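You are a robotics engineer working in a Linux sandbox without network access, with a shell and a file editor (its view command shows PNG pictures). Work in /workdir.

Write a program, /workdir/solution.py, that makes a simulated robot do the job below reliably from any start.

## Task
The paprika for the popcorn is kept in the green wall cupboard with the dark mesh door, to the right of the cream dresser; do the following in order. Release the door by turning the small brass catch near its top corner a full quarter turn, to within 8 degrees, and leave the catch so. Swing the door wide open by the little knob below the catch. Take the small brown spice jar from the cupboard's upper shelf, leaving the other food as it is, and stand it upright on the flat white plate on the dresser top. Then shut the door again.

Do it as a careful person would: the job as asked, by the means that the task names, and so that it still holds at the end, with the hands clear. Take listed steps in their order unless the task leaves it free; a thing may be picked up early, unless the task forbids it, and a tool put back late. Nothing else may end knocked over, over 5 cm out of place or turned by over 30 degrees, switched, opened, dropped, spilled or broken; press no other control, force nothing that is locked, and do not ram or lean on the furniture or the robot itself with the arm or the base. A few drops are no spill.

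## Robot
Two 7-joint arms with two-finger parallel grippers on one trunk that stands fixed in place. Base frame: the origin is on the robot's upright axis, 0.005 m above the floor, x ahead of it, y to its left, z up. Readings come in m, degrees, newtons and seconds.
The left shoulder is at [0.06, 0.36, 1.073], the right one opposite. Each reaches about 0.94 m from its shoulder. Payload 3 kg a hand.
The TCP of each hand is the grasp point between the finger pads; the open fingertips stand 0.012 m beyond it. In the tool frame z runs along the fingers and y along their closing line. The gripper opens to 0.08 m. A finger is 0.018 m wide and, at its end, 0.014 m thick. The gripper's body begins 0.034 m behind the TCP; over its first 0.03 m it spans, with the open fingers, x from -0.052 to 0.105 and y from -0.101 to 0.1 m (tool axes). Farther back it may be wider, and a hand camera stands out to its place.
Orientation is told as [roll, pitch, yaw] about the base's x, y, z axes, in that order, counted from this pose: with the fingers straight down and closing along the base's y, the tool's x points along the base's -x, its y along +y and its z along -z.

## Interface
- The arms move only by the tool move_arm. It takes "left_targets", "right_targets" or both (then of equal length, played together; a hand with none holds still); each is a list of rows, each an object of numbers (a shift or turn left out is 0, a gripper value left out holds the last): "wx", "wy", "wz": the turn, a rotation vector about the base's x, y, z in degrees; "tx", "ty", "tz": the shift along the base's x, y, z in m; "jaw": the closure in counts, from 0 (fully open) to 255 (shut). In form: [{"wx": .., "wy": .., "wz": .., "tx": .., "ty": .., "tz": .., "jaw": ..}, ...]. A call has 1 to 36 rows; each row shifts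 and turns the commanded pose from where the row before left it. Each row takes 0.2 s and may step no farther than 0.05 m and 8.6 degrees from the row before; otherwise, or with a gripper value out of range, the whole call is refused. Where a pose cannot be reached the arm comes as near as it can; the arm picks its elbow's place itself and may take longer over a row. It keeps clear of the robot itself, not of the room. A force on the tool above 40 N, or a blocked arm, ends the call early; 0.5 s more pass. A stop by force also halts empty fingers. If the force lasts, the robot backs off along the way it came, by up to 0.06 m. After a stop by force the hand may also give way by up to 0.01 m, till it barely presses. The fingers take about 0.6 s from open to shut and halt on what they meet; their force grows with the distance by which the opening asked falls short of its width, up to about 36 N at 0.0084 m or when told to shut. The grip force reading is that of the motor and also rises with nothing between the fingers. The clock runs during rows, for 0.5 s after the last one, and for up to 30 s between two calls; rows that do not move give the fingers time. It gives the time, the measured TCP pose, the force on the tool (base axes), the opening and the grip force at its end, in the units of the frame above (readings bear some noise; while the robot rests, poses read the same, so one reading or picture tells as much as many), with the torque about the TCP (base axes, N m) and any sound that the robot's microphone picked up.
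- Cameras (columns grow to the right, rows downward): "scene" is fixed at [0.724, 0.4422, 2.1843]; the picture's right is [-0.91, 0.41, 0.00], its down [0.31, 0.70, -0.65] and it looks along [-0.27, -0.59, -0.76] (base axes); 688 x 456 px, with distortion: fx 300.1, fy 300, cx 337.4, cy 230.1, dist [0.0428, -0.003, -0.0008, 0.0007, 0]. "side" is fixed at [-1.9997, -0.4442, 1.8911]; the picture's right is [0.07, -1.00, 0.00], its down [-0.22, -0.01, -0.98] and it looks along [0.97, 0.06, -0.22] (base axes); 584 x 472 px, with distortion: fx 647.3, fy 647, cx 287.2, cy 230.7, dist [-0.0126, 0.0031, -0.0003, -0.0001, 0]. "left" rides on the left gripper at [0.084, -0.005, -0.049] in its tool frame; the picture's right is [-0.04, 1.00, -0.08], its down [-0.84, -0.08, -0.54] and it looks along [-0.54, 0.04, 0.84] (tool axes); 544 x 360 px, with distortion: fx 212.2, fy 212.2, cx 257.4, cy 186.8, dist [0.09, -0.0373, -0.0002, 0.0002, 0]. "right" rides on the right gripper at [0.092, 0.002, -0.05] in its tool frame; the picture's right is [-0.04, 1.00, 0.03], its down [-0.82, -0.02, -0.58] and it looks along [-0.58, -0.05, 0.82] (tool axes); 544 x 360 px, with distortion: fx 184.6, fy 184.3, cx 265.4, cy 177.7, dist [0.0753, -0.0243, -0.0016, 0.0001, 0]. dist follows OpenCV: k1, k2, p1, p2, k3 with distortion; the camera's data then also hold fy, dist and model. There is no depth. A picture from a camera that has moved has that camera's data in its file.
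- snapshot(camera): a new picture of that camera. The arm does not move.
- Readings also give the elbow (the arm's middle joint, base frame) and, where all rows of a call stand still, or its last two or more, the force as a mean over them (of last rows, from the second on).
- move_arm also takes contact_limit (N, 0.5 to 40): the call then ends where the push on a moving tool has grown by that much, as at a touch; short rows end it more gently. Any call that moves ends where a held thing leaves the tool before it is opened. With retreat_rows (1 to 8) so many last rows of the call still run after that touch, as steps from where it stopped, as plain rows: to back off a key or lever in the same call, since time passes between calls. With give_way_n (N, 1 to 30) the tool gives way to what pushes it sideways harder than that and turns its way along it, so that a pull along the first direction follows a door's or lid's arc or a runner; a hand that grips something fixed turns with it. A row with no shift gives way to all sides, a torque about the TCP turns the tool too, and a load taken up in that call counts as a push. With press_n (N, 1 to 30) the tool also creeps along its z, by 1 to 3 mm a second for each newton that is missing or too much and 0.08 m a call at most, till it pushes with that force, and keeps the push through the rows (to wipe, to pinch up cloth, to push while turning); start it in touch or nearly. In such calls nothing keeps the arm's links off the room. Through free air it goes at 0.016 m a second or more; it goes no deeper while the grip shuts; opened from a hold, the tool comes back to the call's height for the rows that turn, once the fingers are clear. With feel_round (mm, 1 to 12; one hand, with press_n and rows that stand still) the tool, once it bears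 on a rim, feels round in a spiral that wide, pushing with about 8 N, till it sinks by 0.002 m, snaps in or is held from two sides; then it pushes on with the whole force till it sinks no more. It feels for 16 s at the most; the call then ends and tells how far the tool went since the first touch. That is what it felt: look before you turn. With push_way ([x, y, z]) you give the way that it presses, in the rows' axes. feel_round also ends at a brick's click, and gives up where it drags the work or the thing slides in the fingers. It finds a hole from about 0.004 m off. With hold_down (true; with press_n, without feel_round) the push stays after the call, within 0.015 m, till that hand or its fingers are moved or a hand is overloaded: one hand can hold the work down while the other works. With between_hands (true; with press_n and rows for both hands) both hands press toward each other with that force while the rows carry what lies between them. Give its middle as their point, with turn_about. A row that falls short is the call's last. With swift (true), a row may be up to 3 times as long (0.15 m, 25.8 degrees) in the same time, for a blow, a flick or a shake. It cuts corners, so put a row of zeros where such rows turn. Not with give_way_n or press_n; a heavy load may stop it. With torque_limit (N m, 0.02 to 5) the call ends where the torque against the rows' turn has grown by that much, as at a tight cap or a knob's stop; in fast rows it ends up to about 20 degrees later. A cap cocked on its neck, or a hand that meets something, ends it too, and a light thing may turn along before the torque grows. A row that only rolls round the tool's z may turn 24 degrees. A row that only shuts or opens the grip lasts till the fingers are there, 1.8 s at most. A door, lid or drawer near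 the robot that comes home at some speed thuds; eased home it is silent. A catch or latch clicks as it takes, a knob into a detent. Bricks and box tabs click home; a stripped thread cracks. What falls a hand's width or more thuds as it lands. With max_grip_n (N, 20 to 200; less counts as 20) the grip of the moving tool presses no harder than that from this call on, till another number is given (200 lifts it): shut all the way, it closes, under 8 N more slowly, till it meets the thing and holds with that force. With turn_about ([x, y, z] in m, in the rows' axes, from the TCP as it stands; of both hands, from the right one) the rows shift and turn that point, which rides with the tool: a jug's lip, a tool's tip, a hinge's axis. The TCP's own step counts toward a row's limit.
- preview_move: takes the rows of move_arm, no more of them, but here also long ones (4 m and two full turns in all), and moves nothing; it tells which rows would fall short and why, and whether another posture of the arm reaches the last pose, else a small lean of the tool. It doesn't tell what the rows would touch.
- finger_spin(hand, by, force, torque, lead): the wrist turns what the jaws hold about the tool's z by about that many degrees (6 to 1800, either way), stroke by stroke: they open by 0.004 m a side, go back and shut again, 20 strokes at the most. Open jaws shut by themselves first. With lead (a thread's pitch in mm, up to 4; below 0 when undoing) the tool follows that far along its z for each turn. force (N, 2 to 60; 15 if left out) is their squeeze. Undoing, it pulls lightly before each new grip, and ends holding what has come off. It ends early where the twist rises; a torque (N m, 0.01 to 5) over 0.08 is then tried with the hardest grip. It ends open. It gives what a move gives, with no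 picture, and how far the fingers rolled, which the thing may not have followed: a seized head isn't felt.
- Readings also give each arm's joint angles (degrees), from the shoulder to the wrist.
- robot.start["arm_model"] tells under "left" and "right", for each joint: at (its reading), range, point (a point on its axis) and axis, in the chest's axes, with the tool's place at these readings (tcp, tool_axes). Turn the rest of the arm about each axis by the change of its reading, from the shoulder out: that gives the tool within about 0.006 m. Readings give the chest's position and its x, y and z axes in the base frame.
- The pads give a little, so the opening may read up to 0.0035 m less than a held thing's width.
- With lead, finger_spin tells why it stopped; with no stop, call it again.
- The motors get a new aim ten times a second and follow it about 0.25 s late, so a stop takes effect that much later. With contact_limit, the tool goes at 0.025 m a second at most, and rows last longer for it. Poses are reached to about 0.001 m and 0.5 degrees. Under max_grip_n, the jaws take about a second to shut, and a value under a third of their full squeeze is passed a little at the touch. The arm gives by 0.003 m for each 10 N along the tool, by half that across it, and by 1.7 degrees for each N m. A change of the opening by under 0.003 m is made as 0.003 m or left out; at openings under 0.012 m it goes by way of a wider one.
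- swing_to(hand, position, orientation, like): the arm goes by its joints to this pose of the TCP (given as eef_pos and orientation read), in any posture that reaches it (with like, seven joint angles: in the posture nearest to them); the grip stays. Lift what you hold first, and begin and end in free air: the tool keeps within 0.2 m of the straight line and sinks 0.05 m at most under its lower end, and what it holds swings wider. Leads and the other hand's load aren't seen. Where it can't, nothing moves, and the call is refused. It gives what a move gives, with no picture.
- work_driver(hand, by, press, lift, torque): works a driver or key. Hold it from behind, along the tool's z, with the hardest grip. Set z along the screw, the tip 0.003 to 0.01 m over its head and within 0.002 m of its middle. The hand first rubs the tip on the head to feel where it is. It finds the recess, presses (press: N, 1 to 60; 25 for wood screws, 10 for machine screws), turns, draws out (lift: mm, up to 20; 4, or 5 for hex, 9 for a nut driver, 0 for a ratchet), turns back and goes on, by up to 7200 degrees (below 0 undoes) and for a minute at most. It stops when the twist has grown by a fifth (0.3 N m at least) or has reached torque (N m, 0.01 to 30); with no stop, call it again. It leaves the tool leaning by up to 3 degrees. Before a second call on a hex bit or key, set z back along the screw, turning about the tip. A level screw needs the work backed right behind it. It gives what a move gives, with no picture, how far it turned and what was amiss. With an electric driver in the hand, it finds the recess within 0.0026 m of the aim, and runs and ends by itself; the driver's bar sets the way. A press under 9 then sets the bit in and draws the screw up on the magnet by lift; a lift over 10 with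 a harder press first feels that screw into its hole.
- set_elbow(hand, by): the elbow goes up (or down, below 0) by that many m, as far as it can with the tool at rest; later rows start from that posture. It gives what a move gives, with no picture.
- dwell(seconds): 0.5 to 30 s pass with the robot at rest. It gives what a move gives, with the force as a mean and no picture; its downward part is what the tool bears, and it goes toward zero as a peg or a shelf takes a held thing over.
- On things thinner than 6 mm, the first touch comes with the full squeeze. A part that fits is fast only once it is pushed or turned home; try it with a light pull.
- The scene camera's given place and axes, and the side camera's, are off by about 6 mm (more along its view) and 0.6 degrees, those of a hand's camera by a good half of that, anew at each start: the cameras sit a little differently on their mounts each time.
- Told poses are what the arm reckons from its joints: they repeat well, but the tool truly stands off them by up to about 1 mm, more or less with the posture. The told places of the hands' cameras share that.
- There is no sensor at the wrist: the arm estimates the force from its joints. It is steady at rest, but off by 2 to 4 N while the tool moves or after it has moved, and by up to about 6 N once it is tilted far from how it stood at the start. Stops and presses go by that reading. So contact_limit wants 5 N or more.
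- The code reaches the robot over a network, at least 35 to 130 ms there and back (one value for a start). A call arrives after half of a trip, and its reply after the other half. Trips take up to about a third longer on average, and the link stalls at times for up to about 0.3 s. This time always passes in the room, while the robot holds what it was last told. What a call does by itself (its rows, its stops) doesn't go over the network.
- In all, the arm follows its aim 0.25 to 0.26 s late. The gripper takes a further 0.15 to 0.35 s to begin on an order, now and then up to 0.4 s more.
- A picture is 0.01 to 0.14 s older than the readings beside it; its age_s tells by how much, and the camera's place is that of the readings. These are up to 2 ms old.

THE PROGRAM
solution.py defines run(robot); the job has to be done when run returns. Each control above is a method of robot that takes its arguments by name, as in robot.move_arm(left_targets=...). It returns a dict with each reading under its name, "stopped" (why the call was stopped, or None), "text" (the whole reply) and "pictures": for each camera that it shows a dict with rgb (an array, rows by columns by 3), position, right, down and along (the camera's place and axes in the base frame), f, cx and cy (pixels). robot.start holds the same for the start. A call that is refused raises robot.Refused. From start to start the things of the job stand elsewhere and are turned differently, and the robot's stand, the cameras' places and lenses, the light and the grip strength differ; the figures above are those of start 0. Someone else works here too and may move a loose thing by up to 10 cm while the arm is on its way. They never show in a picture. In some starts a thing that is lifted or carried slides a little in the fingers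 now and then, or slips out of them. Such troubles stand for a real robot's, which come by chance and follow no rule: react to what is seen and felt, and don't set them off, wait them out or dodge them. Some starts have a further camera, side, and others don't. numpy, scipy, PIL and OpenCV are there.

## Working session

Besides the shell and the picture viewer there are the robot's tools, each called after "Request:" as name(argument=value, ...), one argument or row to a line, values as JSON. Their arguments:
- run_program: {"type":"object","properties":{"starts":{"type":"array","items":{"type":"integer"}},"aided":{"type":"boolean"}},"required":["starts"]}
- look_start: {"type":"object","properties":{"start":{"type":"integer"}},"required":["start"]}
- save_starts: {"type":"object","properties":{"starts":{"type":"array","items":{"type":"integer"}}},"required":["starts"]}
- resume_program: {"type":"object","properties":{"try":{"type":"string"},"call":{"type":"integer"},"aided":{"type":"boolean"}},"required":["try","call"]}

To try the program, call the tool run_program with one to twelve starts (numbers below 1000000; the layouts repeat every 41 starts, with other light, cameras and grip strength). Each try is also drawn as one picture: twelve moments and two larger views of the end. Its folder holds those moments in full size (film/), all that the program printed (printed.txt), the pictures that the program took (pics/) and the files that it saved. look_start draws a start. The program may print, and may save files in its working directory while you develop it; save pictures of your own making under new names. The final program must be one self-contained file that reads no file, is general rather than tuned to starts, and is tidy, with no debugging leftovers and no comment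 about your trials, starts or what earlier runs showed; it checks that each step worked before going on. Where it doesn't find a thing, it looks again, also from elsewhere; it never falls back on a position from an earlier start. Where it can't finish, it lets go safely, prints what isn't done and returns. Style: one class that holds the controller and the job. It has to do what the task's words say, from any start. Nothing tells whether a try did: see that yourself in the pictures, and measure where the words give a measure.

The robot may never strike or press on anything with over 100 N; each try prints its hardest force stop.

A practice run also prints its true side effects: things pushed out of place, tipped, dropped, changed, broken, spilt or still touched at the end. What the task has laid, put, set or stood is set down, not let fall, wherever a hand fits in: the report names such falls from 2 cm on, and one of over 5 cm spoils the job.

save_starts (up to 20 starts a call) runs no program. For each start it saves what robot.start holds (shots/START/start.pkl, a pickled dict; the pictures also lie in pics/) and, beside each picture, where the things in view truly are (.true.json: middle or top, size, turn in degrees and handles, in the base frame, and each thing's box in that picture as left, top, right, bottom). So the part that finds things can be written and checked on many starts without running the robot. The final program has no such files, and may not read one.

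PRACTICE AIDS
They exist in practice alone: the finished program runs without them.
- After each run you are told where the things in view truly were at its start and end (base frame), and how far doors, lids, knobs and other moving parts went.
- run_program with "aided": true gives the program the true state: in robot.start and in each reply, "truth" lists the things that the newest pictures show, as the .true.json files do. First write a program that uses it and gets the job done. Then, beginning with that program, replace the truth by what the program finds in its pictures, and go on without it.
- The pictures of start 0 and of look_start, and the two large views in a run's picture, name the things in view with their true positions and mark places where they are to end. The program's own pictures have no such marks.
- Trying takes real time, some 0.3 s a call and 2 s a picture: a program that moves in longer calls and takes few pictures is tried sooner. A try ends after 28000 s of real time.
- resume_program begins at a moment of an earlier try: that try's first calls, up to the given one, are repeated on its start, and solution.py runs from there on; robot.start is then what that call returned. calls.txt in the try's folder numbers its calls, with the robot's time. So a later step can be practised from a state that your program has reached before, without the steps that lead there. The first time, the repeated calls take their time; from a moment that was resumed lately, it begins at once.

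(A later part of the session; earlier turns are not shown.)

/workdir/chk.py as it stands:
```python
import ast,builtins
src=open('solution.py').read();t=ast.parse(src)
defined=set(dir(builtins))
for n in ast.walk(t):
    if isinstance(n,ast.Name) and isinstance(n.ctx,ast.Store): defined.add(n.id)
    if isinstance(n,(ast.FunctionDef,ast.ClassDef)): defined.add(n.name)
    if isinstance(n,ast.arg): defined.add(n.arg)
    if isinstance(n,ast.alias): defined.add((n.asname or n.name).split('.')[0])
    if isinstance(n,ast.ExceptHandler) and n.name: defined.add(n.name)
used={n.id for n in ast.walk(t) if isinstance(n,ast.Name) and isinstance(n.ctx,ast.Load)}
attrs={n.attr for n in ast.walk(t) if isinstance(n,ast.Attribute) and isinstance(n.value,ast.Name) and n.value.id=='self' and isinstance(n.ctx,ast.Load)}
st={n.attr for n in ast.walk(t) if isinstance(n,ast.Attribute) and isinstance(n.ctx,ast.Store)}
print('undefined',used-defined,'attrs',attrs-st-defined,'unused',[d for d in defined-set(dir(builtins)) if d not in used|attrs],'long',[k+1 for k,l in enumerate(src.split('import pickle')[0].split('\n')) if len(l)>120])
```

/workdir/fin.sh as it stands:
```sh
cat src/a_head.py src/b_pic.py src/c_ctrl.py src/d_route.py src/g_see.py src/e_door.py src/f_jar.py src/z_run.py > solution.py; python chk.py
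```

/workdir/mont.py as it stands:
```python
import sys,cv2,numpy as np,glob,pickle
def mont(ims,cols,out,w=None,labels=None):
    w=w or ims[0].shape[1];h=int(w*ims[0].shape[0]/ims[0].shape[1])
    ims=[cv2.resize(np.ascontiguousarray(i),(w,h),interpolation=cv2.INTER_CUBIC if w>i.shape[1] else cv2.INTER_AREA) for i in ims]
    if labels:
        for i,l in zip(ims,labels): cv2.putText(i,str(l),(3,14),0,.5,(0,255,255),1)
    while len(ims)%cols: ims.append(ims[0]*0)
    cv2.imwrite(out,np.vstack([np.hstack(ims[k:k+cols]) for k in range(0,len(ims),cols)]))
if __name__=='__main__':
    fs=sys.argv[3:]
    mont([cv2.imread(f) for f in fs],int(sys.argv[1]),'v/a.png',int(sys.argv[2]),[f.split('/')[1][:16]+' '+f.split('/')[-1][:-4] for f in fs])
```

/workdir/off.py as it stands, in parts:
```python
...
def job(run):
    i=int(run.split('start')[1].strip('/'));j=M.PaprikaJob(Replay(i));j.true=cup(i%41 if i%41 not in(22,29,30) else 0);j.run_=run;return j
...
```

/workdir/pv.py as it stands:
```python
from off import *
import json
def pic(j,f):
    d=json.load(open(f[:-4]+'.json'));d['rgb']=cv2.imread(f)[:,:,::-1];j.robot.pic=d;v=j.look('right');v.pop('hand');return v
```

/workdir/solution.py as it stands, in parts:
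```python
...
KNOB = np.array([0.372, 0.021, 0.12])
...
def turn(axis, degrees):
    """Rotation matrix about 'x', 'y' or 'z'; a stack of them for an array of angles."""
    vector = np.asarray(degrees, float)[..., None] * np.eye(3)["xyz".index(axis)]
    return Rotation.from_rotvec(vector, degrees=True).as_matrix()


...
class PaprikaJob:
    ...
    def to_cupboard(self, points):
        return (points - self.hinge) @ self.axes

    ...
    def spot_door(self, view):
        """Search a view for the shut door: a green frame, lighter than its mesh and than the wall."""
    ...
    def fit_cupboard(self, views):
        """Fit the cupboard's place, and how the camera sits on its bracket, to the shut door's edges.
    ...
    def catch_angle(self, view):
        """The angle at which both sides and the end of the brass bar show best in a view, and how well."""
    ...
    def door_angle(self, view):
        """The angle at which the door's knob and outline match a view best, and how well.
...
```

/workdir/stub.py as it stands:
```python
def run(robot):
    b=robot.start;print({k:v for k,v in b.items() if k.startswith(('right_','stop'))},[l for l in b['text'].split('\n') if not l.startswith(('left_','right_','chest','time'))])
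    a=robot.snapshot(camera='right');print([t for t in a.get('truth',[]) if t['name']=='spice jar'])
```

View /workdir/runs/064_start63/film.png

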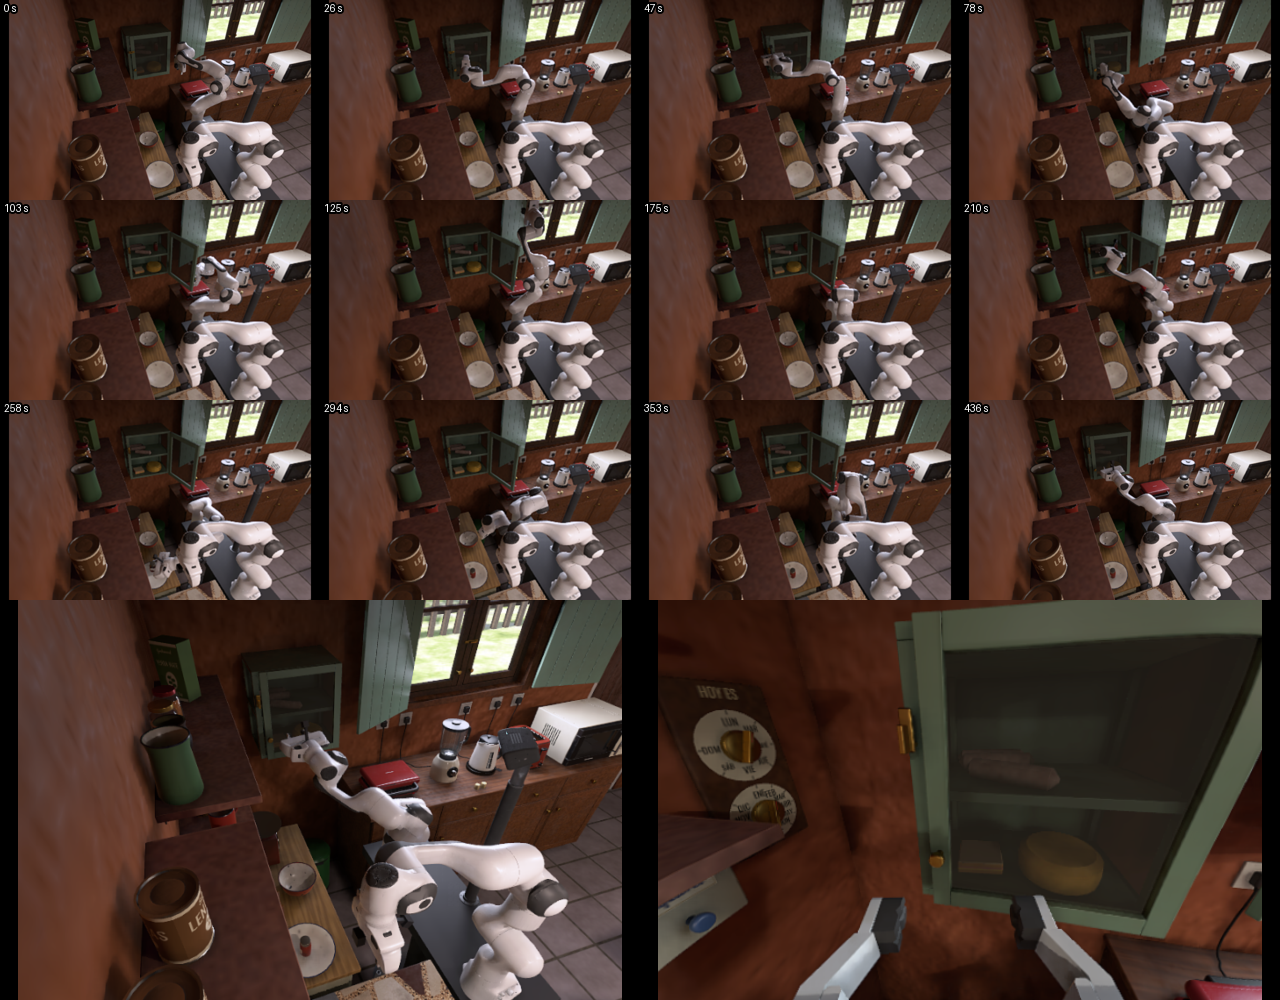

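```bash
cd /workdir && tail -45 runs/064_start63/calls.txt | tr '\n' ';'; ls runs/064_start63/pics | grep png | tr '\n' ' '; cat runs/064_start63/printed.txt; python mont.py 2 700 $(ls runs/064_start63/pics/*_right.png | tail -4)
```

```text
131 309.5 s move_arm;132 313.1 s move_arm;133 316.8 s move_arm;134 320.4 s move_arm;135 324.1 s move_arm;136 327.9 s move_arm;137 332.8 s move_arm;138 338.1 s move_arm;139 341.9 s move_arm;140 345.5 s move_arm;141 349.3 s move_arm;142 352.9 s move_arm;143 356.6 s move_arm;144 360.2 s move_arm;145 361.3 s set_elbow;146 364.2 s move_arm;147 367.0 s move_arm;148 369.3 s move_arm;149 371.5 s move_arm;150 372.8 s set_elbow;151 376.4 s move_arm;152 380.1 s move_arm;153 383.9 s move_arm;154 387.6 s move_arm;155 391.1 s move_arm;156 391.2 s snapshot;157 395.0 s move_arm;158 396.6 s move_arm;159 399.0 s move_arm;160 401.4 s move_arm;161 403.8 s move_arm;162 406.1 s move_arm;163 408.3 s move_arm;164 410.5 s move_arm;165 414.1 s move_arm;166 415.8 s move_arm;167 417.0 s move_arm;168 417.1 s snapshot;169 423.8 s move_arm;170 425.0 s set_elbow;171 429.0 s move_arm;172 433.3 s move_arm;173 434.1 s move_arm;174 434.2 s snapshot;175 435.9 s move_arm;000_left.png 000_right.png 000_scene.png 000_side.png 004_right.png 009_right.png 014_right.png 018_right.png 026_right.png 047_right.png 063_right.png 075_right.png 077_right.png 104_right.png 107_right.png 112_right.png 128_left.png 129_scene.png 136_left.png 137_scene.png 138_right.png 141_left.png 142_scene.png 144_left.png 145_scene.png 148_right.png 189_right.png 203_right.png 209_right.png 
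```

View /workdir/v/a.png

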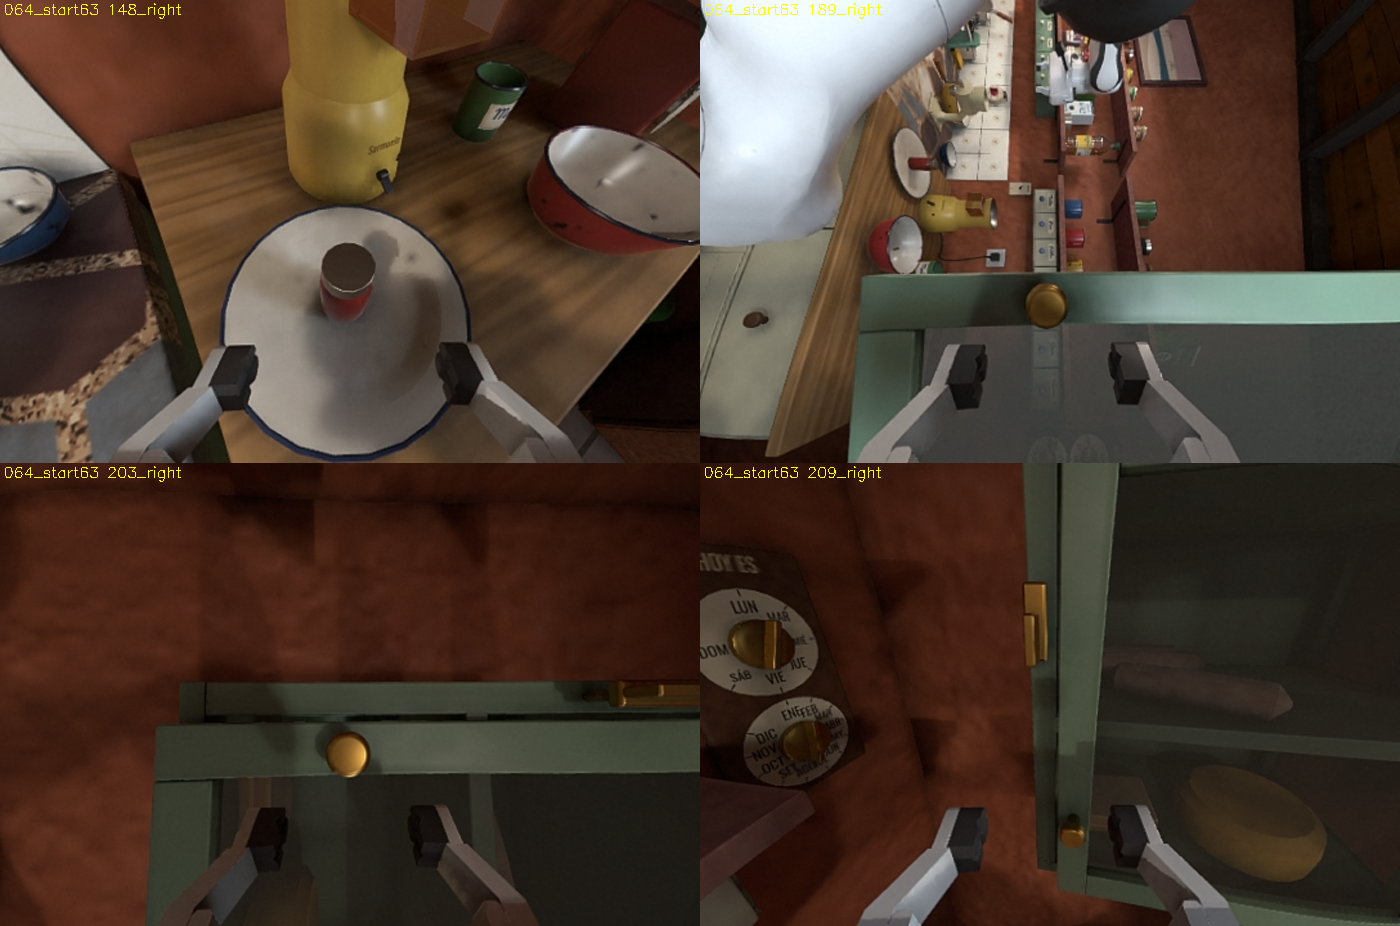

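```bash
cd /workdir && export OMP_NUM_THREADS=1 OPENBLAS_NUM_THREADS=1 && cat > q45.py <<'E'
from pv import *
np.set_printoptions(precision=3,suppress=True,linewidth=200)
j=job('runs/064_start63');fs=sorted(glob.glob('runs/064_start63/pics/*_right.png'))[1:]
vs=[pic(j,f) for f in fs[:3]];p,sc=j.spot_door(vs[0]);j.hinge,j.axes=p[:3],turn('z',p[3])
print([j.fit_cupboard(vs[:k]) for k in(1,2,3)])
for f in fs[5:6]+fs[-3:]:
    v=pic(j,f);print(f[-13:],np.round(j.door_angle(v),2),np.round(j.catch_angle(v),2))
E
python q45.py; cp stub.py solution.py
```

```text
[np.float64(1.0), np.float64(0.9609375), np.float64(0.9732142857142857)]
047_right.png [-0.4   0.63] [53.    0.14]
189_right.png [105.5    0.92] [-10.   0.]
203_right.png [-0.4   0.65] [47.    0.09]
209_right.png [0.8  0.68] [86.    0.85]
```

Request:
resume_program(
  try="064_start63",
  call=175,
  aided=true,
)

```text
start 63: the program ran to its end; ended at 436 s after 1 calls; force stops 0; side effects: none; picture: runs/065_start63/film.png
truly, at the start (base frame, m): 
truly, at the end (base frame, m): 
truly, parts that move: meat safe catch turns from 0 (shut) to 90 (open) degrees: -0 at the start, -0 to 90 on the way, 90 at the end; meat safe door turns from 0 (shut) to 105 (open) degrees: 0 at the start, 0 to 105 on the way, 69.4 at the end; grater crank turns from 0 (shut) to 360 (open) degrees: 0 at the start, 0 to 0 on the way, 0 at the end; dial scale pan slides from 0 (shut) to 30 (open) mm: 0 at the start, 0 to 0 on the way, 0 at the end; egg cup drawer slides from 0 (shut) to 122 (open) mm: 0 at the start, 0 to 0 on the way, 0 at the end; napkin ring drawer slides from 0 (shut) to 122 (open) mm: 0 at the start, 0 to 0 on the way, 0 at the end; cake candle drawer slides from 0 (shut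) to 122 (open) mm: 0 at the start, 0 to 0 on the way, 0 at the end; tea ball drawer slides from 0 (shut) to 122 (open) mm: 0 at the start, 0 to 0 on the way, 0 at the end
{'stopped': None, 'right_eef_pos': [0.4939, -0.5837, 1.4433], 'right_orientation': [-171.0, 81.0, -70.2], 'right_wrist_force': [1.6, -1.2, -0.3], 'right_wrist_torque': [-0.36, 0.32, -0.12], 'right_finger_gap': 0.0545, 'right_gripper_force': 0.1, 'right_joint angles': [-103.5, -72.7, 49.8, 132.1, -14.3, 12.9, -117.7], 'right_elbow': [0.1879, -0.097, 1.2179]} ["right joints allow a turn about the tool's z of: [290.0, -130.0]"]
[]
```

Request:
resume_program(
  try="064_start63",
  call=164,
)

```text
start 63: the program ran to its end; ended at 411 s after 1 calls; force stops 0; side effects: meat safe door is still touched; picture: runs/066_start63/film.png
truly, at the start (base frame, m): 
truly, at the end (base frame, m): 
truly, parts that move: meat safe catch turns from 0 (shut) to 90 (open) degrees: -0 at the start, -0 to 90 on the way, 90 at the end; meat safe door turns from 0 (shut) to 105 (open) degrees: 0 at the start, 0 to 105 on the way, 69.4 at the end; grater crank turns from 0 (shut) to 360 (open) degrees: 0 at the start, 0 to 0 on the way, 0 at the end; dial scale pan slides from 0 (shut) to 30 (open) mm: 0 at the start, 0 to 0 on the way, 0 at the end; egg cup drawer slides from 0 (shut) to 122 (open) mm: 0 at the start, 0 to 0 on the way, 0 at the end; napkin ring drawer slides from 0 (shut) to 122 (open) mm: 0 at the start, 0 to 0 on the way, 0 at the end; cake candle drawer slides from 0 (shut) to 122 (open) mm: 0 at the start, 0 to 0 on the way, 0 at the end; tea ball drawer slides from 0 (shut) to 122 (open) mm: 0 at the start, 0 to 0 on the way, 0 at the end
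{'stopped': None, 'right_eef_pos': [0.5674, -0.7633, 1.3193], 'right_orientation': [90.3, 0.8, -140.7], 'right_wrist_force': [2.8, 0.8, -0.3], 'right_wrist_torque': [-0.39, 0.32, -0.12], 'right_finger_gap': 0.0255, 'right_gripper_force': 40.2, 'right_joint angles': [-136.8, -75.2, 70.7, 114.0, 136.8, 26.7, 24.7], 'right_elbow': [0.3309, -0.212, 1.1799]} ["right joints allow a turn about the tool's z of: [150.0, -250.0]"]
[]
```

```bash
cd /workdir && export OMP_NUM_THREADS=1 OPENBLAS_NUM_THREADS=1 && sh fin.sh && cat >> q45.py <<'E'
x,y,z=j.to_cupboard(np.array([0.5674,-0.7633,1.3193]));print(x,y,z,np.hypot(x,y),np.degrees(np.arctan2(y,x)-np.arctan2(KNOB[1],KNOB[0])))
E
python q45.py | tail -1; cmp solution.py final_v4.py; python - <<'E'
import cv2,glob,numpy as np
from mont import mont
runs=['061_start52','061_start55','061_start56','061_start57','064_start58','064_start59','064_start61','064_start62','064_start63','064_start64']
ims=[];lab=[]
for r in runs:
    fs=sorted(glob.glob(f'runs/{r}/pics/*.png'));last=max(i for i,f in enumerate(fs) if 'scene' in f)
    ims+=[cv2.imread(fs[last+1]),cv2.imread(fs[-1])];lab+=[r[-2:]]*2
mont([(255*(i/255.)**.75).astype(np.uint8) for i in ims],4,'v/a.png',380,lab)
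E
```

```text
undefined set() attrs set() unused ['__init__', 'run', '_'] long []
0.36929376453169643 0.04634630366289477 0.11989238879830322 0.3721906290937553 3.92220212063461
```

View /workdir/v/a.png

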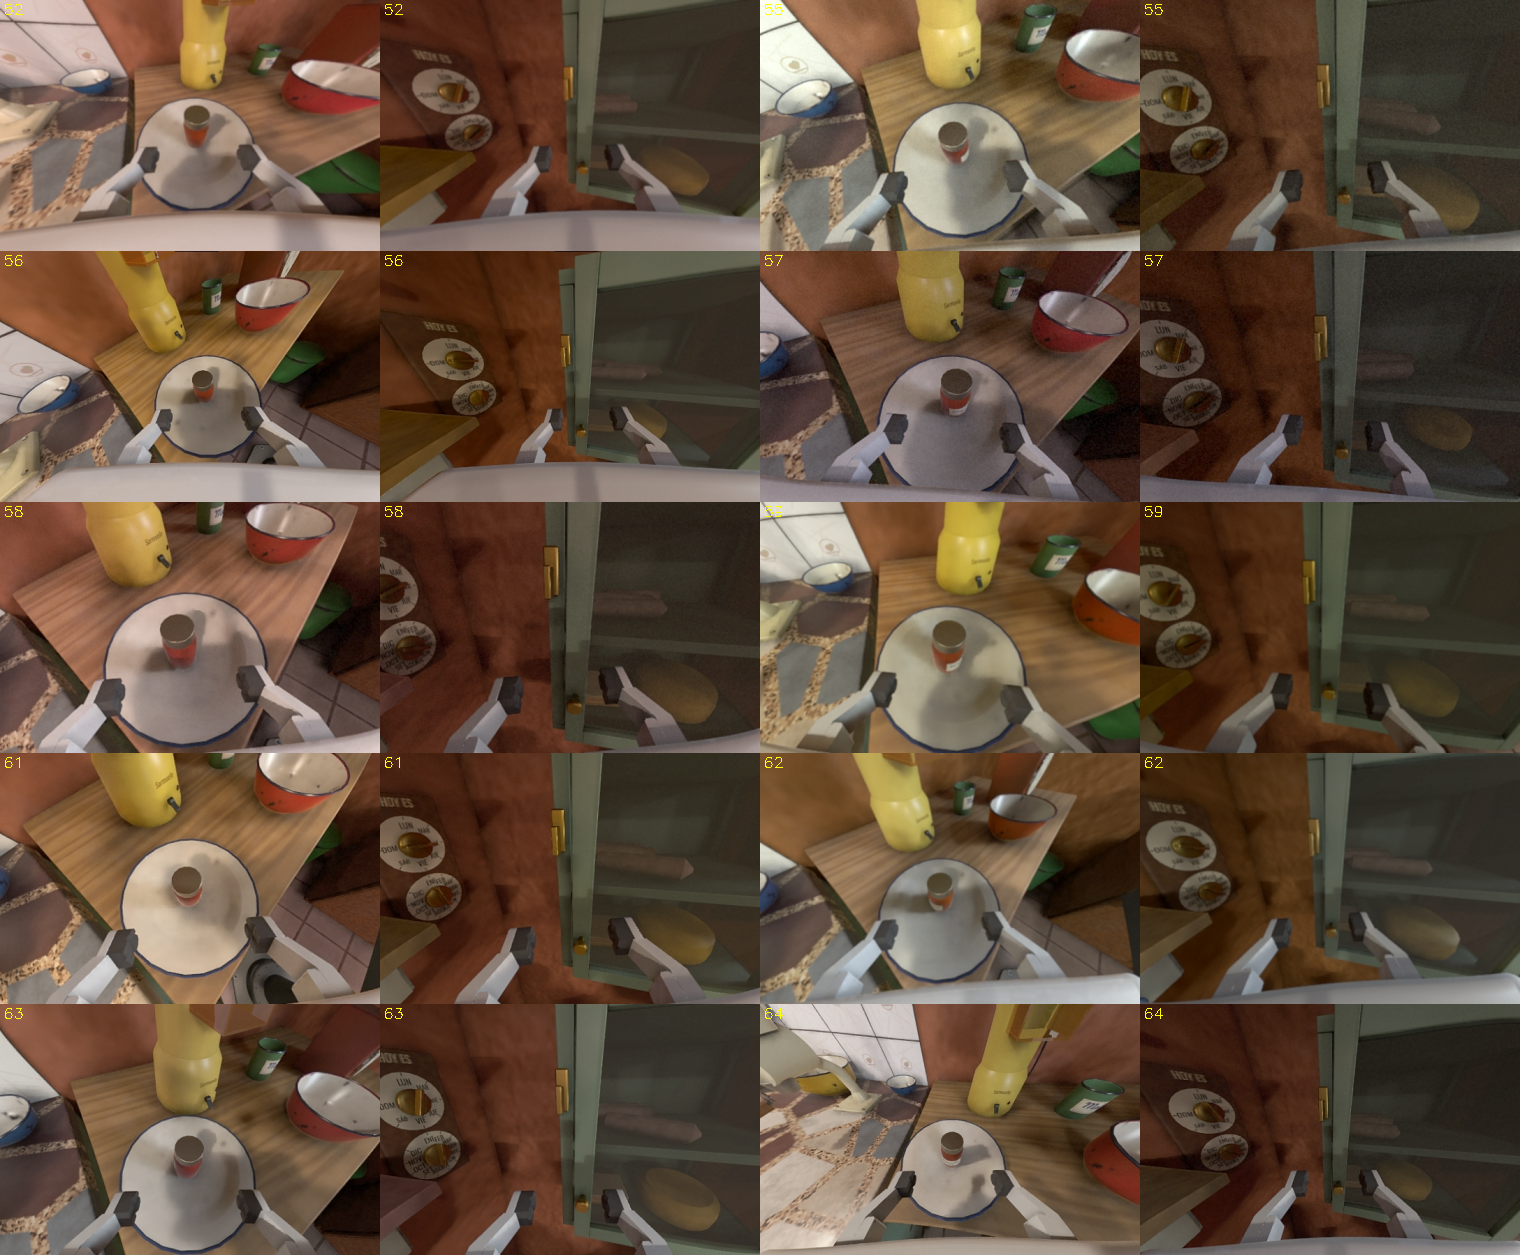

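Request:
run_program(
  starts=[65,66,67,68,69,70,71,72],
)

```text
start 65: the program ran to its end; ended at 425 s after 179 calls; force stops 0; side effects: none; picture: runs/067_start65/film.png
truly, at the start (base frame, m): meat safe catch middle [0.643, -0.774, 1.508], turned to -0.0 degrees (shut 0.0, open 90.0); meat safe door middle [0.447, -0.792, 1.428], turned to 0.0 degrees (shut 0.0, open 105.0); spice jar middle [0.352, -0.924, 1.477], turned 91.0 degrees; enamel plate middle [0.678, 0.104, 0.878], turned -1.0 degrees; cheese wheel middle [0.395, -0.877, 1.26], turned 120.0 degrees; grater crank middle [0.704, 0.483, 0.956], turned to 0.0 degrees (shut 0.0, open 360.0); sandwich press lid middle [-0.079, -0.769, 0.951], turned to -0.0 degrees (shut 0.0, open 100.0)
truly, at the end (base frame, m): meat safe catch middle [0.658, -0.774, 1.524], turned to 90.0 degrees (shut 0.0, open 90.0); meat safe door middle [0.447, -0.792, 1.428], turned to -0.0 degrees (shut 0.0, open 105.0); spice jar middle [0.675, 0.105, 0.913], turned 176.0 degrees; enamel plate middle [0.678, 0.104, 0.878], turned -1.0 degrees; dry salami middle [0.566, -0.85, 1.457], turned 149.0 degrees; grater crank middle [0.704, 0.483, 0.956], turned to 0.0 degrees (shut 0.0, open 360.0); cheese wheel middle [0.395, -0.877, 1.26], turned 120.0 degrees; dry salami middle [0.508, -0.966, 1.457], turned -171.0 degrees; ham sandwich middle [0.56, -0.91, 1.241]; napkin ring drawer middle [0.945, -0.516, 1.324], slid to 0.0 (shut 0.0, open 0.122); tea ball drawer middle [0.943, -0.628, 1.324], slid to 0.0 (shut 0.0, open 0.122)
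truly, parts that move: meat safe catch turns from 0 (shut) to 90 (open) degrees: -0 at the start, -0 to 90 on the way, 90 at the end; meat safe door turns from 0 (shut) to 105 (open) degrees: 0 at the start, 0 to 105 on the way, -0 at the end; grater crank turns from 0 (shut) to 360 (open) degrees: 0 at the start, 0 to 0 on the way, 0 at the end; sandwich press lid turns from 0 (shut) to 100 (open) degrees: -0 at the start, -0 to -0 on the way, -0 at the end; dial scale pan slides from 0 (shut) to 30 (open) mm: 0 at the start, 0 to 0 on the way, 0 at the end; tea ball drawer slides from 0 (shut) to 122 (open) mm: 0 at the start, 0 to 0 on the way, 0 at the end; napkin ring drawer slides from 0 (shut) to 122 (open) mm: 0 at the start, 0 to 0 on the way, 0 at the end; egg cup drawer slides from 0 (shut) to 122 (open) mm: 0 at the start, 0 to 0 on the way, 0 at the end

start 66: the program ran to its end; ended at 483 s after 187 calls; force stops 0; side effects: none; picture: runs/067_start66/film.png
truly, at the start (base frame, m): meat safe catch middle [0.608, -0.781, 1.497], turned to -0.0 degrees (shut 0.0, open 90.0); meat safe door middle [0.412, -0.805, 1.417], turned to 0.0 degrees (shut 0.0, open 105.0); spice jar middle [0.404, -0.855, 1.462], turned 120.0 degrees; enamel plate middle [0.616, 0.097, 0.867], turned 1.0 degrees; cheese wheel middle [0.314, -0.904, 1.249], turned 150.0 degrees; lard pot middle [0.884, 0.527, 1.435], turned -89.0 degrees; lard pot lid middle [0.884, 0.527, 1.45], turned -89.0 degrees; grater crank middle [0.63, 0.477, 0.945], turned to 0.0 degrees (shut 0.0, open 360.0); sunflower oil bottle middle [0.906, 0.402, 1.554], turned -89.0 degrees; mould drawer middle [0.892, 0.05, 1.313], slid to 0.0 (shut 0.0, open 0.122)
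truly, at the end (base frame, m): meat safe catch middle [0.623, -0.781, 1.513], turned to 90.0 degrees (shut 0.0, open 90.0); meat safe door middle [0.412, -0.805, 1.417], turned to -0.0 degrees (shut 0.0, open 105.0); spice jar middle [0.616, 0.095, 0.898], turned -138.0 degrees; enamel plate middle [0.616, 0.097, 0.867], turned 1.0 degrees; dry salami middle [0.537, -0.878, 1.446], turned 149.0 degrees; dry salami middle [0.506, -0.982, 1.446], turned -179.0 degrees; lard pot middle [0.884, 0.527, 1.435], turned -89.0 degrees; lard pot lid middle [0.884, 0.527, 1.45], turned -89.0 degrees; grater crank middle [0.63, 0.477, 0.945], turned to 0.0 degrees (shut 0.0, open 360.0); sunflower oil bottle middle [0.906, 0.402, 1.554], turned -89.0 degrees; ham sandwich middle [0.529, -0.92, 1.23]; tea ball drawer middle [0.903, -0.627, 1.313], slid to 0.0 (shut 0.0, open 0.122); dry salami middle [0.521, -1.041, 1.446], turned -178.0 degrees; mould drawer middle [0.892, 0.05, 1.313], slid to 0.0 (shut 0.0, open 0.122); cheese wheel middle [0.314, -0.904, 1.249], turned 150.0 degrees
truly, parts that move: meat safe catch turns from 0 (shut) to 90 (open) degrees: -0 at the start, -0 to 90 on the way, 90 at the end; meat safe door turns from 0 (shut) to 105 (open) degrees: 0 at the start, 0 to 105 on the way, -0 at the end; grater crank turns from 0 (shut) to 360 (open) degrees: 0 at the start, 0 to 0 on the way, 0 at the end; mould drawer slides from 0 (shut) to 122 (open) mm: 0 at the start, 0 to 0 on the way, 0 at the end; dial scale pan slides from 0 (shut) to 30 (open) mm: 0 at the start, 0 to 0 on the way, 0 at the end; toothpick drawer slides from 0 (shut) to 122 (open) mm: 0 at the start, 0 to 0 on the way, 0 at the end; cake candle drawer slides from 0 (shut) to 122 (open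) mm: 0 at the start, 0 to 0 on the way, 0 at the end; piping drawer slides from 0 (shut) to 122 (open) mm: 0 at the start, 0 to 0 on the way, 0 at the end

start 67: the program ran to its end; ended at 400 s after 165 calls; force stops 0; side effects: none; picture: runs/067_start67/film.png
truly, at the start (base frame, m): meat safe catch middle [0.524, -0.883, 1.504], turned to -0.0 degrees (shut 0.0, open 90.0); meat safe door middle [0.327, -0.879, 1.423], turned to 0.0 degrees (shut 0.0, open 105.0); spice jar middle [0.263, -0.899, 1.472], turned -103.0 degrees; enamel plate middle [0.653, -0.014, 0.874], turned -7.0 degrees; cheese wheel middle [0.221, -0.995, 1.254], turned 50.0 degrees; grater crank middle [0.72, 0.361, 0.951], turned to 0.0 degrees (shut 0.0, open 360.0); lard pot middle [0.978, 0.375, 1.441], turned -97.0 degrees; lard pot lid middle [0.978, 0.375, 1.457], turned -97.0 degrees; dry salami middle [0.42, -0.967, 1.453], turned 159.0 degrees
truly, at the end (base frame, m): meat safe catch middle [0.539, -0.885, 1.519], turned to 90.0 degrees (shut 0.0, open 90.0); meat safe door middle [0.327, -0.879, 1.423], turned to -0.0 degrees (shut 0.0, open 105.0); spice jar middle [0.654, -0.007, 0.908], turned -7.0 degrees; enamel plate middle [0.653, -0.014, 0.874], turned -7.0 degrees; dry salami middle [0.42, -0.967, 1.453], turned 159.0 degrees; grater crank middle [0.72, 0.361, 0.951], turned to 0.0 degrees (shut 0.0, open 360.0); dry salami middle [0.396, -1.061, 1.453], turned 173.0 degrees; ham sandwich middle [0.426, -1.008, 1.237]; lard pot middle [0.978, 0.375, 1.441], turned -97.0 degrees; napkin ring drawer middle [0.852, -0.658, 1.32], slid to 0.0 (shut 0.0, open 0.122); lard pot lid middle [0.978, 0.375, 1.457], turned -97.0 degrees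; tea ball drawer middle [0.838, -0.77, 1.32], slid to 0.0 (shut 0.0, open 0.122)
truly, parts that move: meat safe catch turns from 0 (shut) to 90 (open) degrees: -0 at the start, -0 to 90 on the way, 90 at the end; meat safe door turns from 0 (shut) to 105 (open) degrees: 0 at the start, 0 to 105 on the way, -0 at the end; grater crank turns from 0 (shut) to 360 (open) degrees: 0 at the start, 0 to 0 on the way, 0 at the end; dial scale pan slides from 0 (shut) to 30 (open) mm: 0 at the start, 0 to 0 on the way, 0 at the end; egg cup drawer slides from 0 (shut) to 122 (open) mm: 0 at the start, 0 to 0 on the way, 0 at the end; tea ball drawer slides from 0 (shut) to 122 (open) mm: 0 at the start, 0 to 0 on the way, 0 at the end; napkin ring drawer slides from 0 (shut) to 122 (open) mm: 0 at the start, 0 to 0 on the way, 0 at the end; calendar weekday dial turns from 0 (shut) to 270 (open) degrees: 160.6 at the start, 160.6 to 160.6 on the way, 160.6 at the end

start 68: the program ran to its end; ended at 404 s after 182 calls; force stops 0; side effects: none; picture: runs/067_start68/film.png
truly, at the start (base frame, m): meat safe catch middle [0.755, -0.676, 1.499], turned to -0.0 degrees (shut 0.0, open 90.0); meat safe door middle [0.563, -0.718, 1.418], turned to 0.0 degrees (shut 0.0, open 105.0); spice jar middle [0.52, -0.888, 1.466], turned 6.0 degrees; enamel plate middle [0.684, 0.199, 0.869], turned 6.0 degrees; cheese wheel middle [0.542, -0.885, 1.253], turned 140.0 degrees; left shutter middle [0.099, -0.92, 1.649], turned to 166.0 degrees (shut 0.0, open 170.0); sandwich press lid middle [0.038, -0.759, 0.942], turned to -0.0 degrees (shut 0.0, open 100.0); mould drawer middle [0.963, 0.178, 1.315], slid to 0.0 (shut 0.0, open 0.122); grater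 crank middle [0.664, 0.579, 0.946], turned to 0.0 degrees (shut 0.0, open 360.0); enamel mug middle [0.934, 0.146, 1.439], turned -134.0 degrees
truly, at the end (base frame, m): meat safe catch middle [0.77, -0.675, 1.514], turned to 90.0 degrees (shut 0.0, open 90.0); meat safe door middle [0.563, -0.718, 1.418], turned to -0.0 degrees (shut 0.0, open 105.0); spice jar middle [0.677, 0.205, 0.902], turned 92.0 degrees; enamel plate middle [0.684, 0.199, 0.869], turned 6.0 degrees; dry salami middle [0.679, -0.788, 1.447], turned -178.0 degrees; dry salami middle [0.687, -0.874, 1.447], turned -173.0 degrees; ham sandwich middle [0.689, -0.821, 1.232]; napkin ring drawer middle [1.023, -0.383, 1.315], slid to 0.0 (shut 0.0, open 0.122); tea ball drawer middle [1.036, -0.496, 1.315], slid to 0.0 (shut 0.0, open 0.122); mould drawer middle [0.963, 0.178, 1.315], slid to 0.0 (shut 0.0, open 0.122); grater crank middle [0.664, 0.579, 0.946], turned to 0.0 degrees (shut 0.0, open 360.0); enamel mug middle [0.934, 0.146, 1.439], turned -134.0 degrees
truly, parts that move: meat safe catch turns from 0 (shut) to 90 (open) degrees: -0 at the start, -0 to 90 on the way, 90 at the end; meat safe door turns from 0 (shut) to 105 (open) degrees: 0 at the start, 0 to 105 on the way, -0 at the end; left shutter turns from 0 (shut) to 170 (open) degrees: 166 at the start, 166 to 166 on the way, 166 at the end; sandwich press lid turns from 0 (shut) to 100 (open) degrees: -0 at the start, -0 to -0 on the way, -0 at the end; mould drawer slides from 0 (shut) to 122 (open) mm: 0 at the start, 0 to 0 on the way, 0 at the end; grater crank turns from 0 (shut) to 360 (open) degrees: 0 at the start, 0 to 0 on the way, 0 at the end; tea ball drawer slides from 0 (shut) to 122 (open) mm: 0 at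 the start, 0 to 0 on the way, 0 at the end; napkin ring drawer slides from 0 (shut) to 122 (open) mm: 0 at the start, 0 to 0 on the way, 0 at the end

start 69: the program ran to its end; ended at 346 s after 137 calls; force stops 0; side effects: none; picture: runs/067_start69/film.png
truly, at the start (base frame, m): meat safe catch middle [0.751, -0.732, 1.505], turned to -0.0 degrees (shut 0.0, open 90.0); meat safe door middle [0.558, -0.775, 1.424], turned to 0.0 degrees (shut 0.0, open 105.0); spice jar middle [0.422, -0.889, 1.474], turned -131.0 degrees; enamel plate middle [0.675, 0.143, 0.875], turned 6.0 degrees; grater crank middle [0.653, 0.523, 0.952], turned to 0.0 degrees (shut 0.0, open 360.0); sandwich press lid middle [0.034, -0.818, 0.948], turned to -0.0 degrees (shut 0.0, open 100.0); cheese wheel middle [0.477, -0.926, 1.259], turned 146.0 degrees; lard pot middle [0.9, 0.596, 1.442], turned -84.0 degrees; lard pot lid middle [0.9, 0.596, 1.458], turned -84.0 degrees; sunflower oil bottle middle [0.934, 0.474, 1.561], turned -84.0 degrees; mould drawer middle [0.954, 0.123, 1.321], slid to 0.0 (shut 0.0, open 0.122)
truly, at the end (base frame, m): meat safe catch middle [0.766, -0.73, 1.52], turned to 90.0 degrees (shut 0.0, open 90.0); meat safe door middle [0.558, -0.775, 1.424], turned to -0.0 degrees (shut 0.0, open 105.0); spice jar middle [0.672, 0.141, 0.91], turned 19.0 degrees; enamel plate middle [0.673, 0.143, 0.875], turned 6.0 degrees; dry salami middle [0.679, -0.84, 1.454], turned -162.0 degrees; grater crank middle [0.653, 0.523, 0.952], turned to 0.0 degrees (shut 0.0, open 360.0); dry salami middle [0.669, -0.942, 1.454], turned -173.0 degrees; ham sandwich middle [0.685, -0.877, 1.238]; napkin ring drawer middle [1.017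, -0.438, 1.321], slid to 0.0 (shut 0.0, open 0.122); tea ball drawer middle [1.03, -0.55, 1.321], slid to 0.0 (shut 0.0, open 0.122); lard pot middle [0.9, 0.596, 1.442], turned -84.0 degrees; lard pot lid middle [0.9, 0.596, 1.458], turned -84.0 degrees; sunflower oil bottle middle [0.934, 0.474, 1.561], turned -84.0 degrees; mould drawer middle [0.954, 0.123, 1.321], slid to 0.0 (shut 0.0, open 0.122)
truly, parts that move: meat safe catch turns from 0 (shut) to 90 (open) degrees: -0 at the start, -0 to 90 on the way, 90 at the end; meat safe door turns from 0 (shut) to 105 (open) degrees: 0 at the start, 0 to 105 on the way, -0 at the end; grater crank turns from 0 (shut) to 360 (open) degrees: 0 at the start, 0 to 0 on the way, 0 at the end; sandwich press lid turns from 0 (shut) to 100 (open) degrees: -0 at the start, -0 to -0 on the way, -0 at the end; mould drawer slides from 0 (shut) to 122 (open) mm: 0 at the start, 0 to 0 on the way, 0 at the end; tea ball drawer slides from 0 (shut) to 122 (open) mm: 0 at the start, 0 to 0 on the way, 0 at the end; napkin ring drawer slides from 0 (shut) to 122 (open) mm: 0 at the start, 0 to 0 on the way, 0 at the end; cake candle drawer slides from 0 (shut) to 122 (open) mm: 0 at the start, 0 to 0 on the way, 0 at the end

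start 70: the program ran to its end; ended at 281 s after 128 calls; force stops 0; side effects: none; picture: runs/067_start70/film.png
truly, at the start (base frame, m): 
truly, at the end (base frame, m): meat safe catch middle [0.655, -0.752, 1.519], turned to 90.0 degrees (shut 0.0, open 90.0); meat safe door middle [0.445, -0.784, 1.423], turned to -0.0 degrees (shut 0.0, open 105.0); spice jar middle [0.616, 0.124, 0.91], turned 165.0 degrees; enamel plate middle [0.615, 0.125, 0.874], turned 3.0 degrees; dry salami middle [0.551, -0.889, 1.453], turned -180.0 degrees; lard pot middle [0.867, 0.565, 1.441], turned -87.0 degrees; grater crank middle [0.615, 0.506, 0.951], turned to 0.0 degrees (shut 0.0, open 360.0); lard pot lid middle [0.867, 0.565, 1.457], turned -87.0 degrees; dry salami middle [0.545, -0.95, 1.453], turned -177.0 degrees; sunflower oil bottle middle [0.893, 0.441, 1.56], turned -87.0 degrees; ham sandwich middle [0.566, -0.894, 1.237]; mould drawer middle [0.892, 0.089, 1.32], slid to 0.0 (shut 0.0, open 0.122); napkin ring drawer middle [0.923, -0.474, 1.32], slid to 0.0 (shut 0.0, open 0.122); tea ball drawer middle [0.929, -0.587, 1.32], slid to 0.0 (shut 0.0, open 0.122); bench light switch middle [0.983, 0.256, 1.207], turned to 30.0 degrees (shut -30.0, open 30.0); enamel mug middle [0.862, 0.059, 1.444], turned -137.0 degrees
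truly, parts that move: meat safe catch turns from 0 (shut) to 90 (open) degrees: -0 at the start, -0 to 90 on the way, 90 at the end; meat safe door turns from 0 (shut) to 105 (open) degrees: 0 at the start, 0 to 105 on the way, -0 at the end; grater crank turns from 0 (shut) to 360 (open) degrees: 0 at the start, 0 to 0 on the way, 0 at the end; mould drawer slides from 0 (shut) to 122 (open) mm: 0 at the start, 0 to 0 on the way, 0 at the end; bench light switch turns from -30 (shut) to 30 (open) degrees: 30 at the start, 30 to 30 on the way, 30 at the end; dial scale pan slides from 0 (shut) to 30 (open) mm: 0 at the start, 0 to 0 on the way, 0 at the end; tea ball drawer slides from 0 (shut) to 122 (open) mm: 0 at the start, 0 to 0 on the way, 0 at the end; calendar weekday dial turns from 0 (shut) to 270 (open) degrees: 63.8 at the start, 63.8 to 63.8 on the way, 63.8 at the end

start 71: the program ran to its end; ended at 367 s after 150 calls; force stops 0; side effects: none; picture: runs/067_start71/film.png
truly, at the start (base frame, m): 
truly, at the end (base frame, m): meat safe catch middle [0.636, -0.815, 1.511], turned to 90.0 degrees (shut 0.0, open 90.0); meat safe door middle [0.424, -0.82, 1.415], turned to -0.0 degrees (shut 0.0, open 105.0); spice jar middle [0.703, 0.055, 0.9], turned -81.0 degrees; enamel plate middle [0.705, 0.061, 0.865], turned -4.0 degrees; dry salami middle [0.477, -0.916, 1.444], turned -163.0 degrees; dry salami middle [0.502, -1.005, 1.444], turned 176.0 degrees; ham sandwich middle [0.53, -0.944, 1.228]; grater crank middle [0.753, 0.438, 0.943], turned to 0.0 degrees (shut 0.0, open 360.0); napkin ring drawer middle [0.936, -0.573, 1.311], slid to 0.0 (shut 0.0, open 0.122); tea ball drawer middle [0.929, -0.685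, 1.311], slid to 0.0 (shut 0.0, open 0.122)
truly, parts that move: meat safe catch turns from 0 (shut) to 90 (open) degrees: -0 at the start, -0 to 90 on the way, 90 at the end; meat safe door turns from 0 (shut) to 105 (open) degrees: 0 at the start, 0 to 105 on the way, -0 at the end; grater crank turns from 0 (shut) to 360 (open) degrees: 0 at the start, 0 to 0 on the way, 0 at the end; tea ball drawer slides from 0 (shut) to 122 (open) mm: 0 at the start, 0 to 0 on the way, 0 at the end; napkin ring drawer slides from 0 (shut) to 122 (open) mm: 0 at the start, 0 to 0 on the way, 0 at the end; calendar weekday dial turns from 0 (shut) to 270 (open) degrees: 248.6 at the start, 248.6 to 248.6 on the way, 248.6 at the end; calendar month dial turns from 0 (shut) to 308 (open) degrees: 186 at the start, 186 to 186 on the way, 186 at the end; egg cup drawer slides from 0 (shut) to 122 (open) mm: 0 at the start, 0 to 0 on the way, 0 at the end

start 72: the program ran to its end; ended at 515 s after 198 calls; force stops 0; side effects: none; picture: runs/067_start72/film.png
truly, at the start (base frame, m): meat safe catch middle [0.515, -0.86, 1.491], turned to -0.0 degrees (shut 0.0, open 90.0); meat safe door middle [0.318, -0.86, 1.41], turned to 0.0 degrees (shut 0.0, open 105.0); spice jar middle [0.172, -0.924, 1.458], turned 100.0 degrees; enamel plate middle [0.601, -0.055, 0.861], turned 173.0 degrees; grater crank middle [0.69, 0.387, 0.938], turned to 0.0 degrees (shut 0.0, open 360.0); lard pot middle [0.947, 0.405, 1.428], turned -96.0 degrees; lard pot lid middle [0.947, 0.405, 1.444], turned -96.0 degrees; cheese wheel middle [0.238, -1.055, 1.241], turned -145.0 degrees; dry salami middle [0.424, -0.963, 1.44], turned 179.0 degrees; ham sandwich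 middle [0.42, -0.987, 1.224]; sunflower oil bottle middle [0.954, 0.279, 1.547], turned -96.0 degrees
truly, at the end (base frame, m): meat safe catch middle [0.53, -0.861, 1.506], turned to 90.0 degrees (shut 0.0, open 90.0); meat safe door middle [0.318, -0.86, 1.41], turned to -0.0 degrees (shut 0.0, open 105.0); spice jar middle [0.598, -0.049, 0.894], turned -139.0 degrees; enamel plate middle [0.601, -0.055, 0.861], turned 173.0 degrees; dry salami middle [0.424, -0.963, 1.44], turned 179.0 degrees; grater crank middle [0.69, 0.387, 0.938], turned to 0.0 degrees (shut 0.0, open 360.0); lard pot middle [0.947, 0.405, 1.428], turned -96.0 degrees; lard pot lid middle [0.947, 0.405, 1.444], turned -96.0 degrees; dry salami middle [0.389, -1.047, 1.44], turned 174.0 degrees; ham sandwich middle [0.42, -0.987, 1.224]; napkin ring drawer middle [0.839, -0.63, 1.307], slid to 0.0 (shut 0.0, open 0.122); tea ball drawer middle [0.827, -0.742, 1.307], slid to 0.0 (shut 0.0, open 0.122); sunflower oil bottle middle [0.954, 0.279, 1.547], turned -96.0 degrees
truly, parts that move: meat safe catch turns from 0 (shut) to 90 (open) degrees: -0 at the start, -0 to 90 on the way, 90 at the end; meat safe door turns from 0 (shut) to 105 (open) degrees: 0 at the start, 0 to 105 on the way, -0 at the end; grater crank turns from 0 (shut) to 360 (open) degrees: 0 at the start, 0 to 0 on the way, 0 at the end; dial scale pan slides from 0 (shut) to 30 (open) mm: 0 at the start, 0 to 0 on the way, 0 at the end; egg cup drawer slides from 0 (shut) to 122 (open) mm: 0 at the start, 0 to 0 on the way, 0 at the end; napkin ring drawer slides from 0 (shut) to 122 (open) mm: 0 at the start, 0 to 0 on the way, 0 at the end; tea ball drawer slides from 0 (shut) to 122 (open) mm: 0 at the start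, 0 to 0 on the way, 0 at the end; calendar weekday dial turns from 0 (shut) to 270 (open) degrees: 31.8 at the start, 31.8 to 31.8 on the way, 31.8 at the end
```

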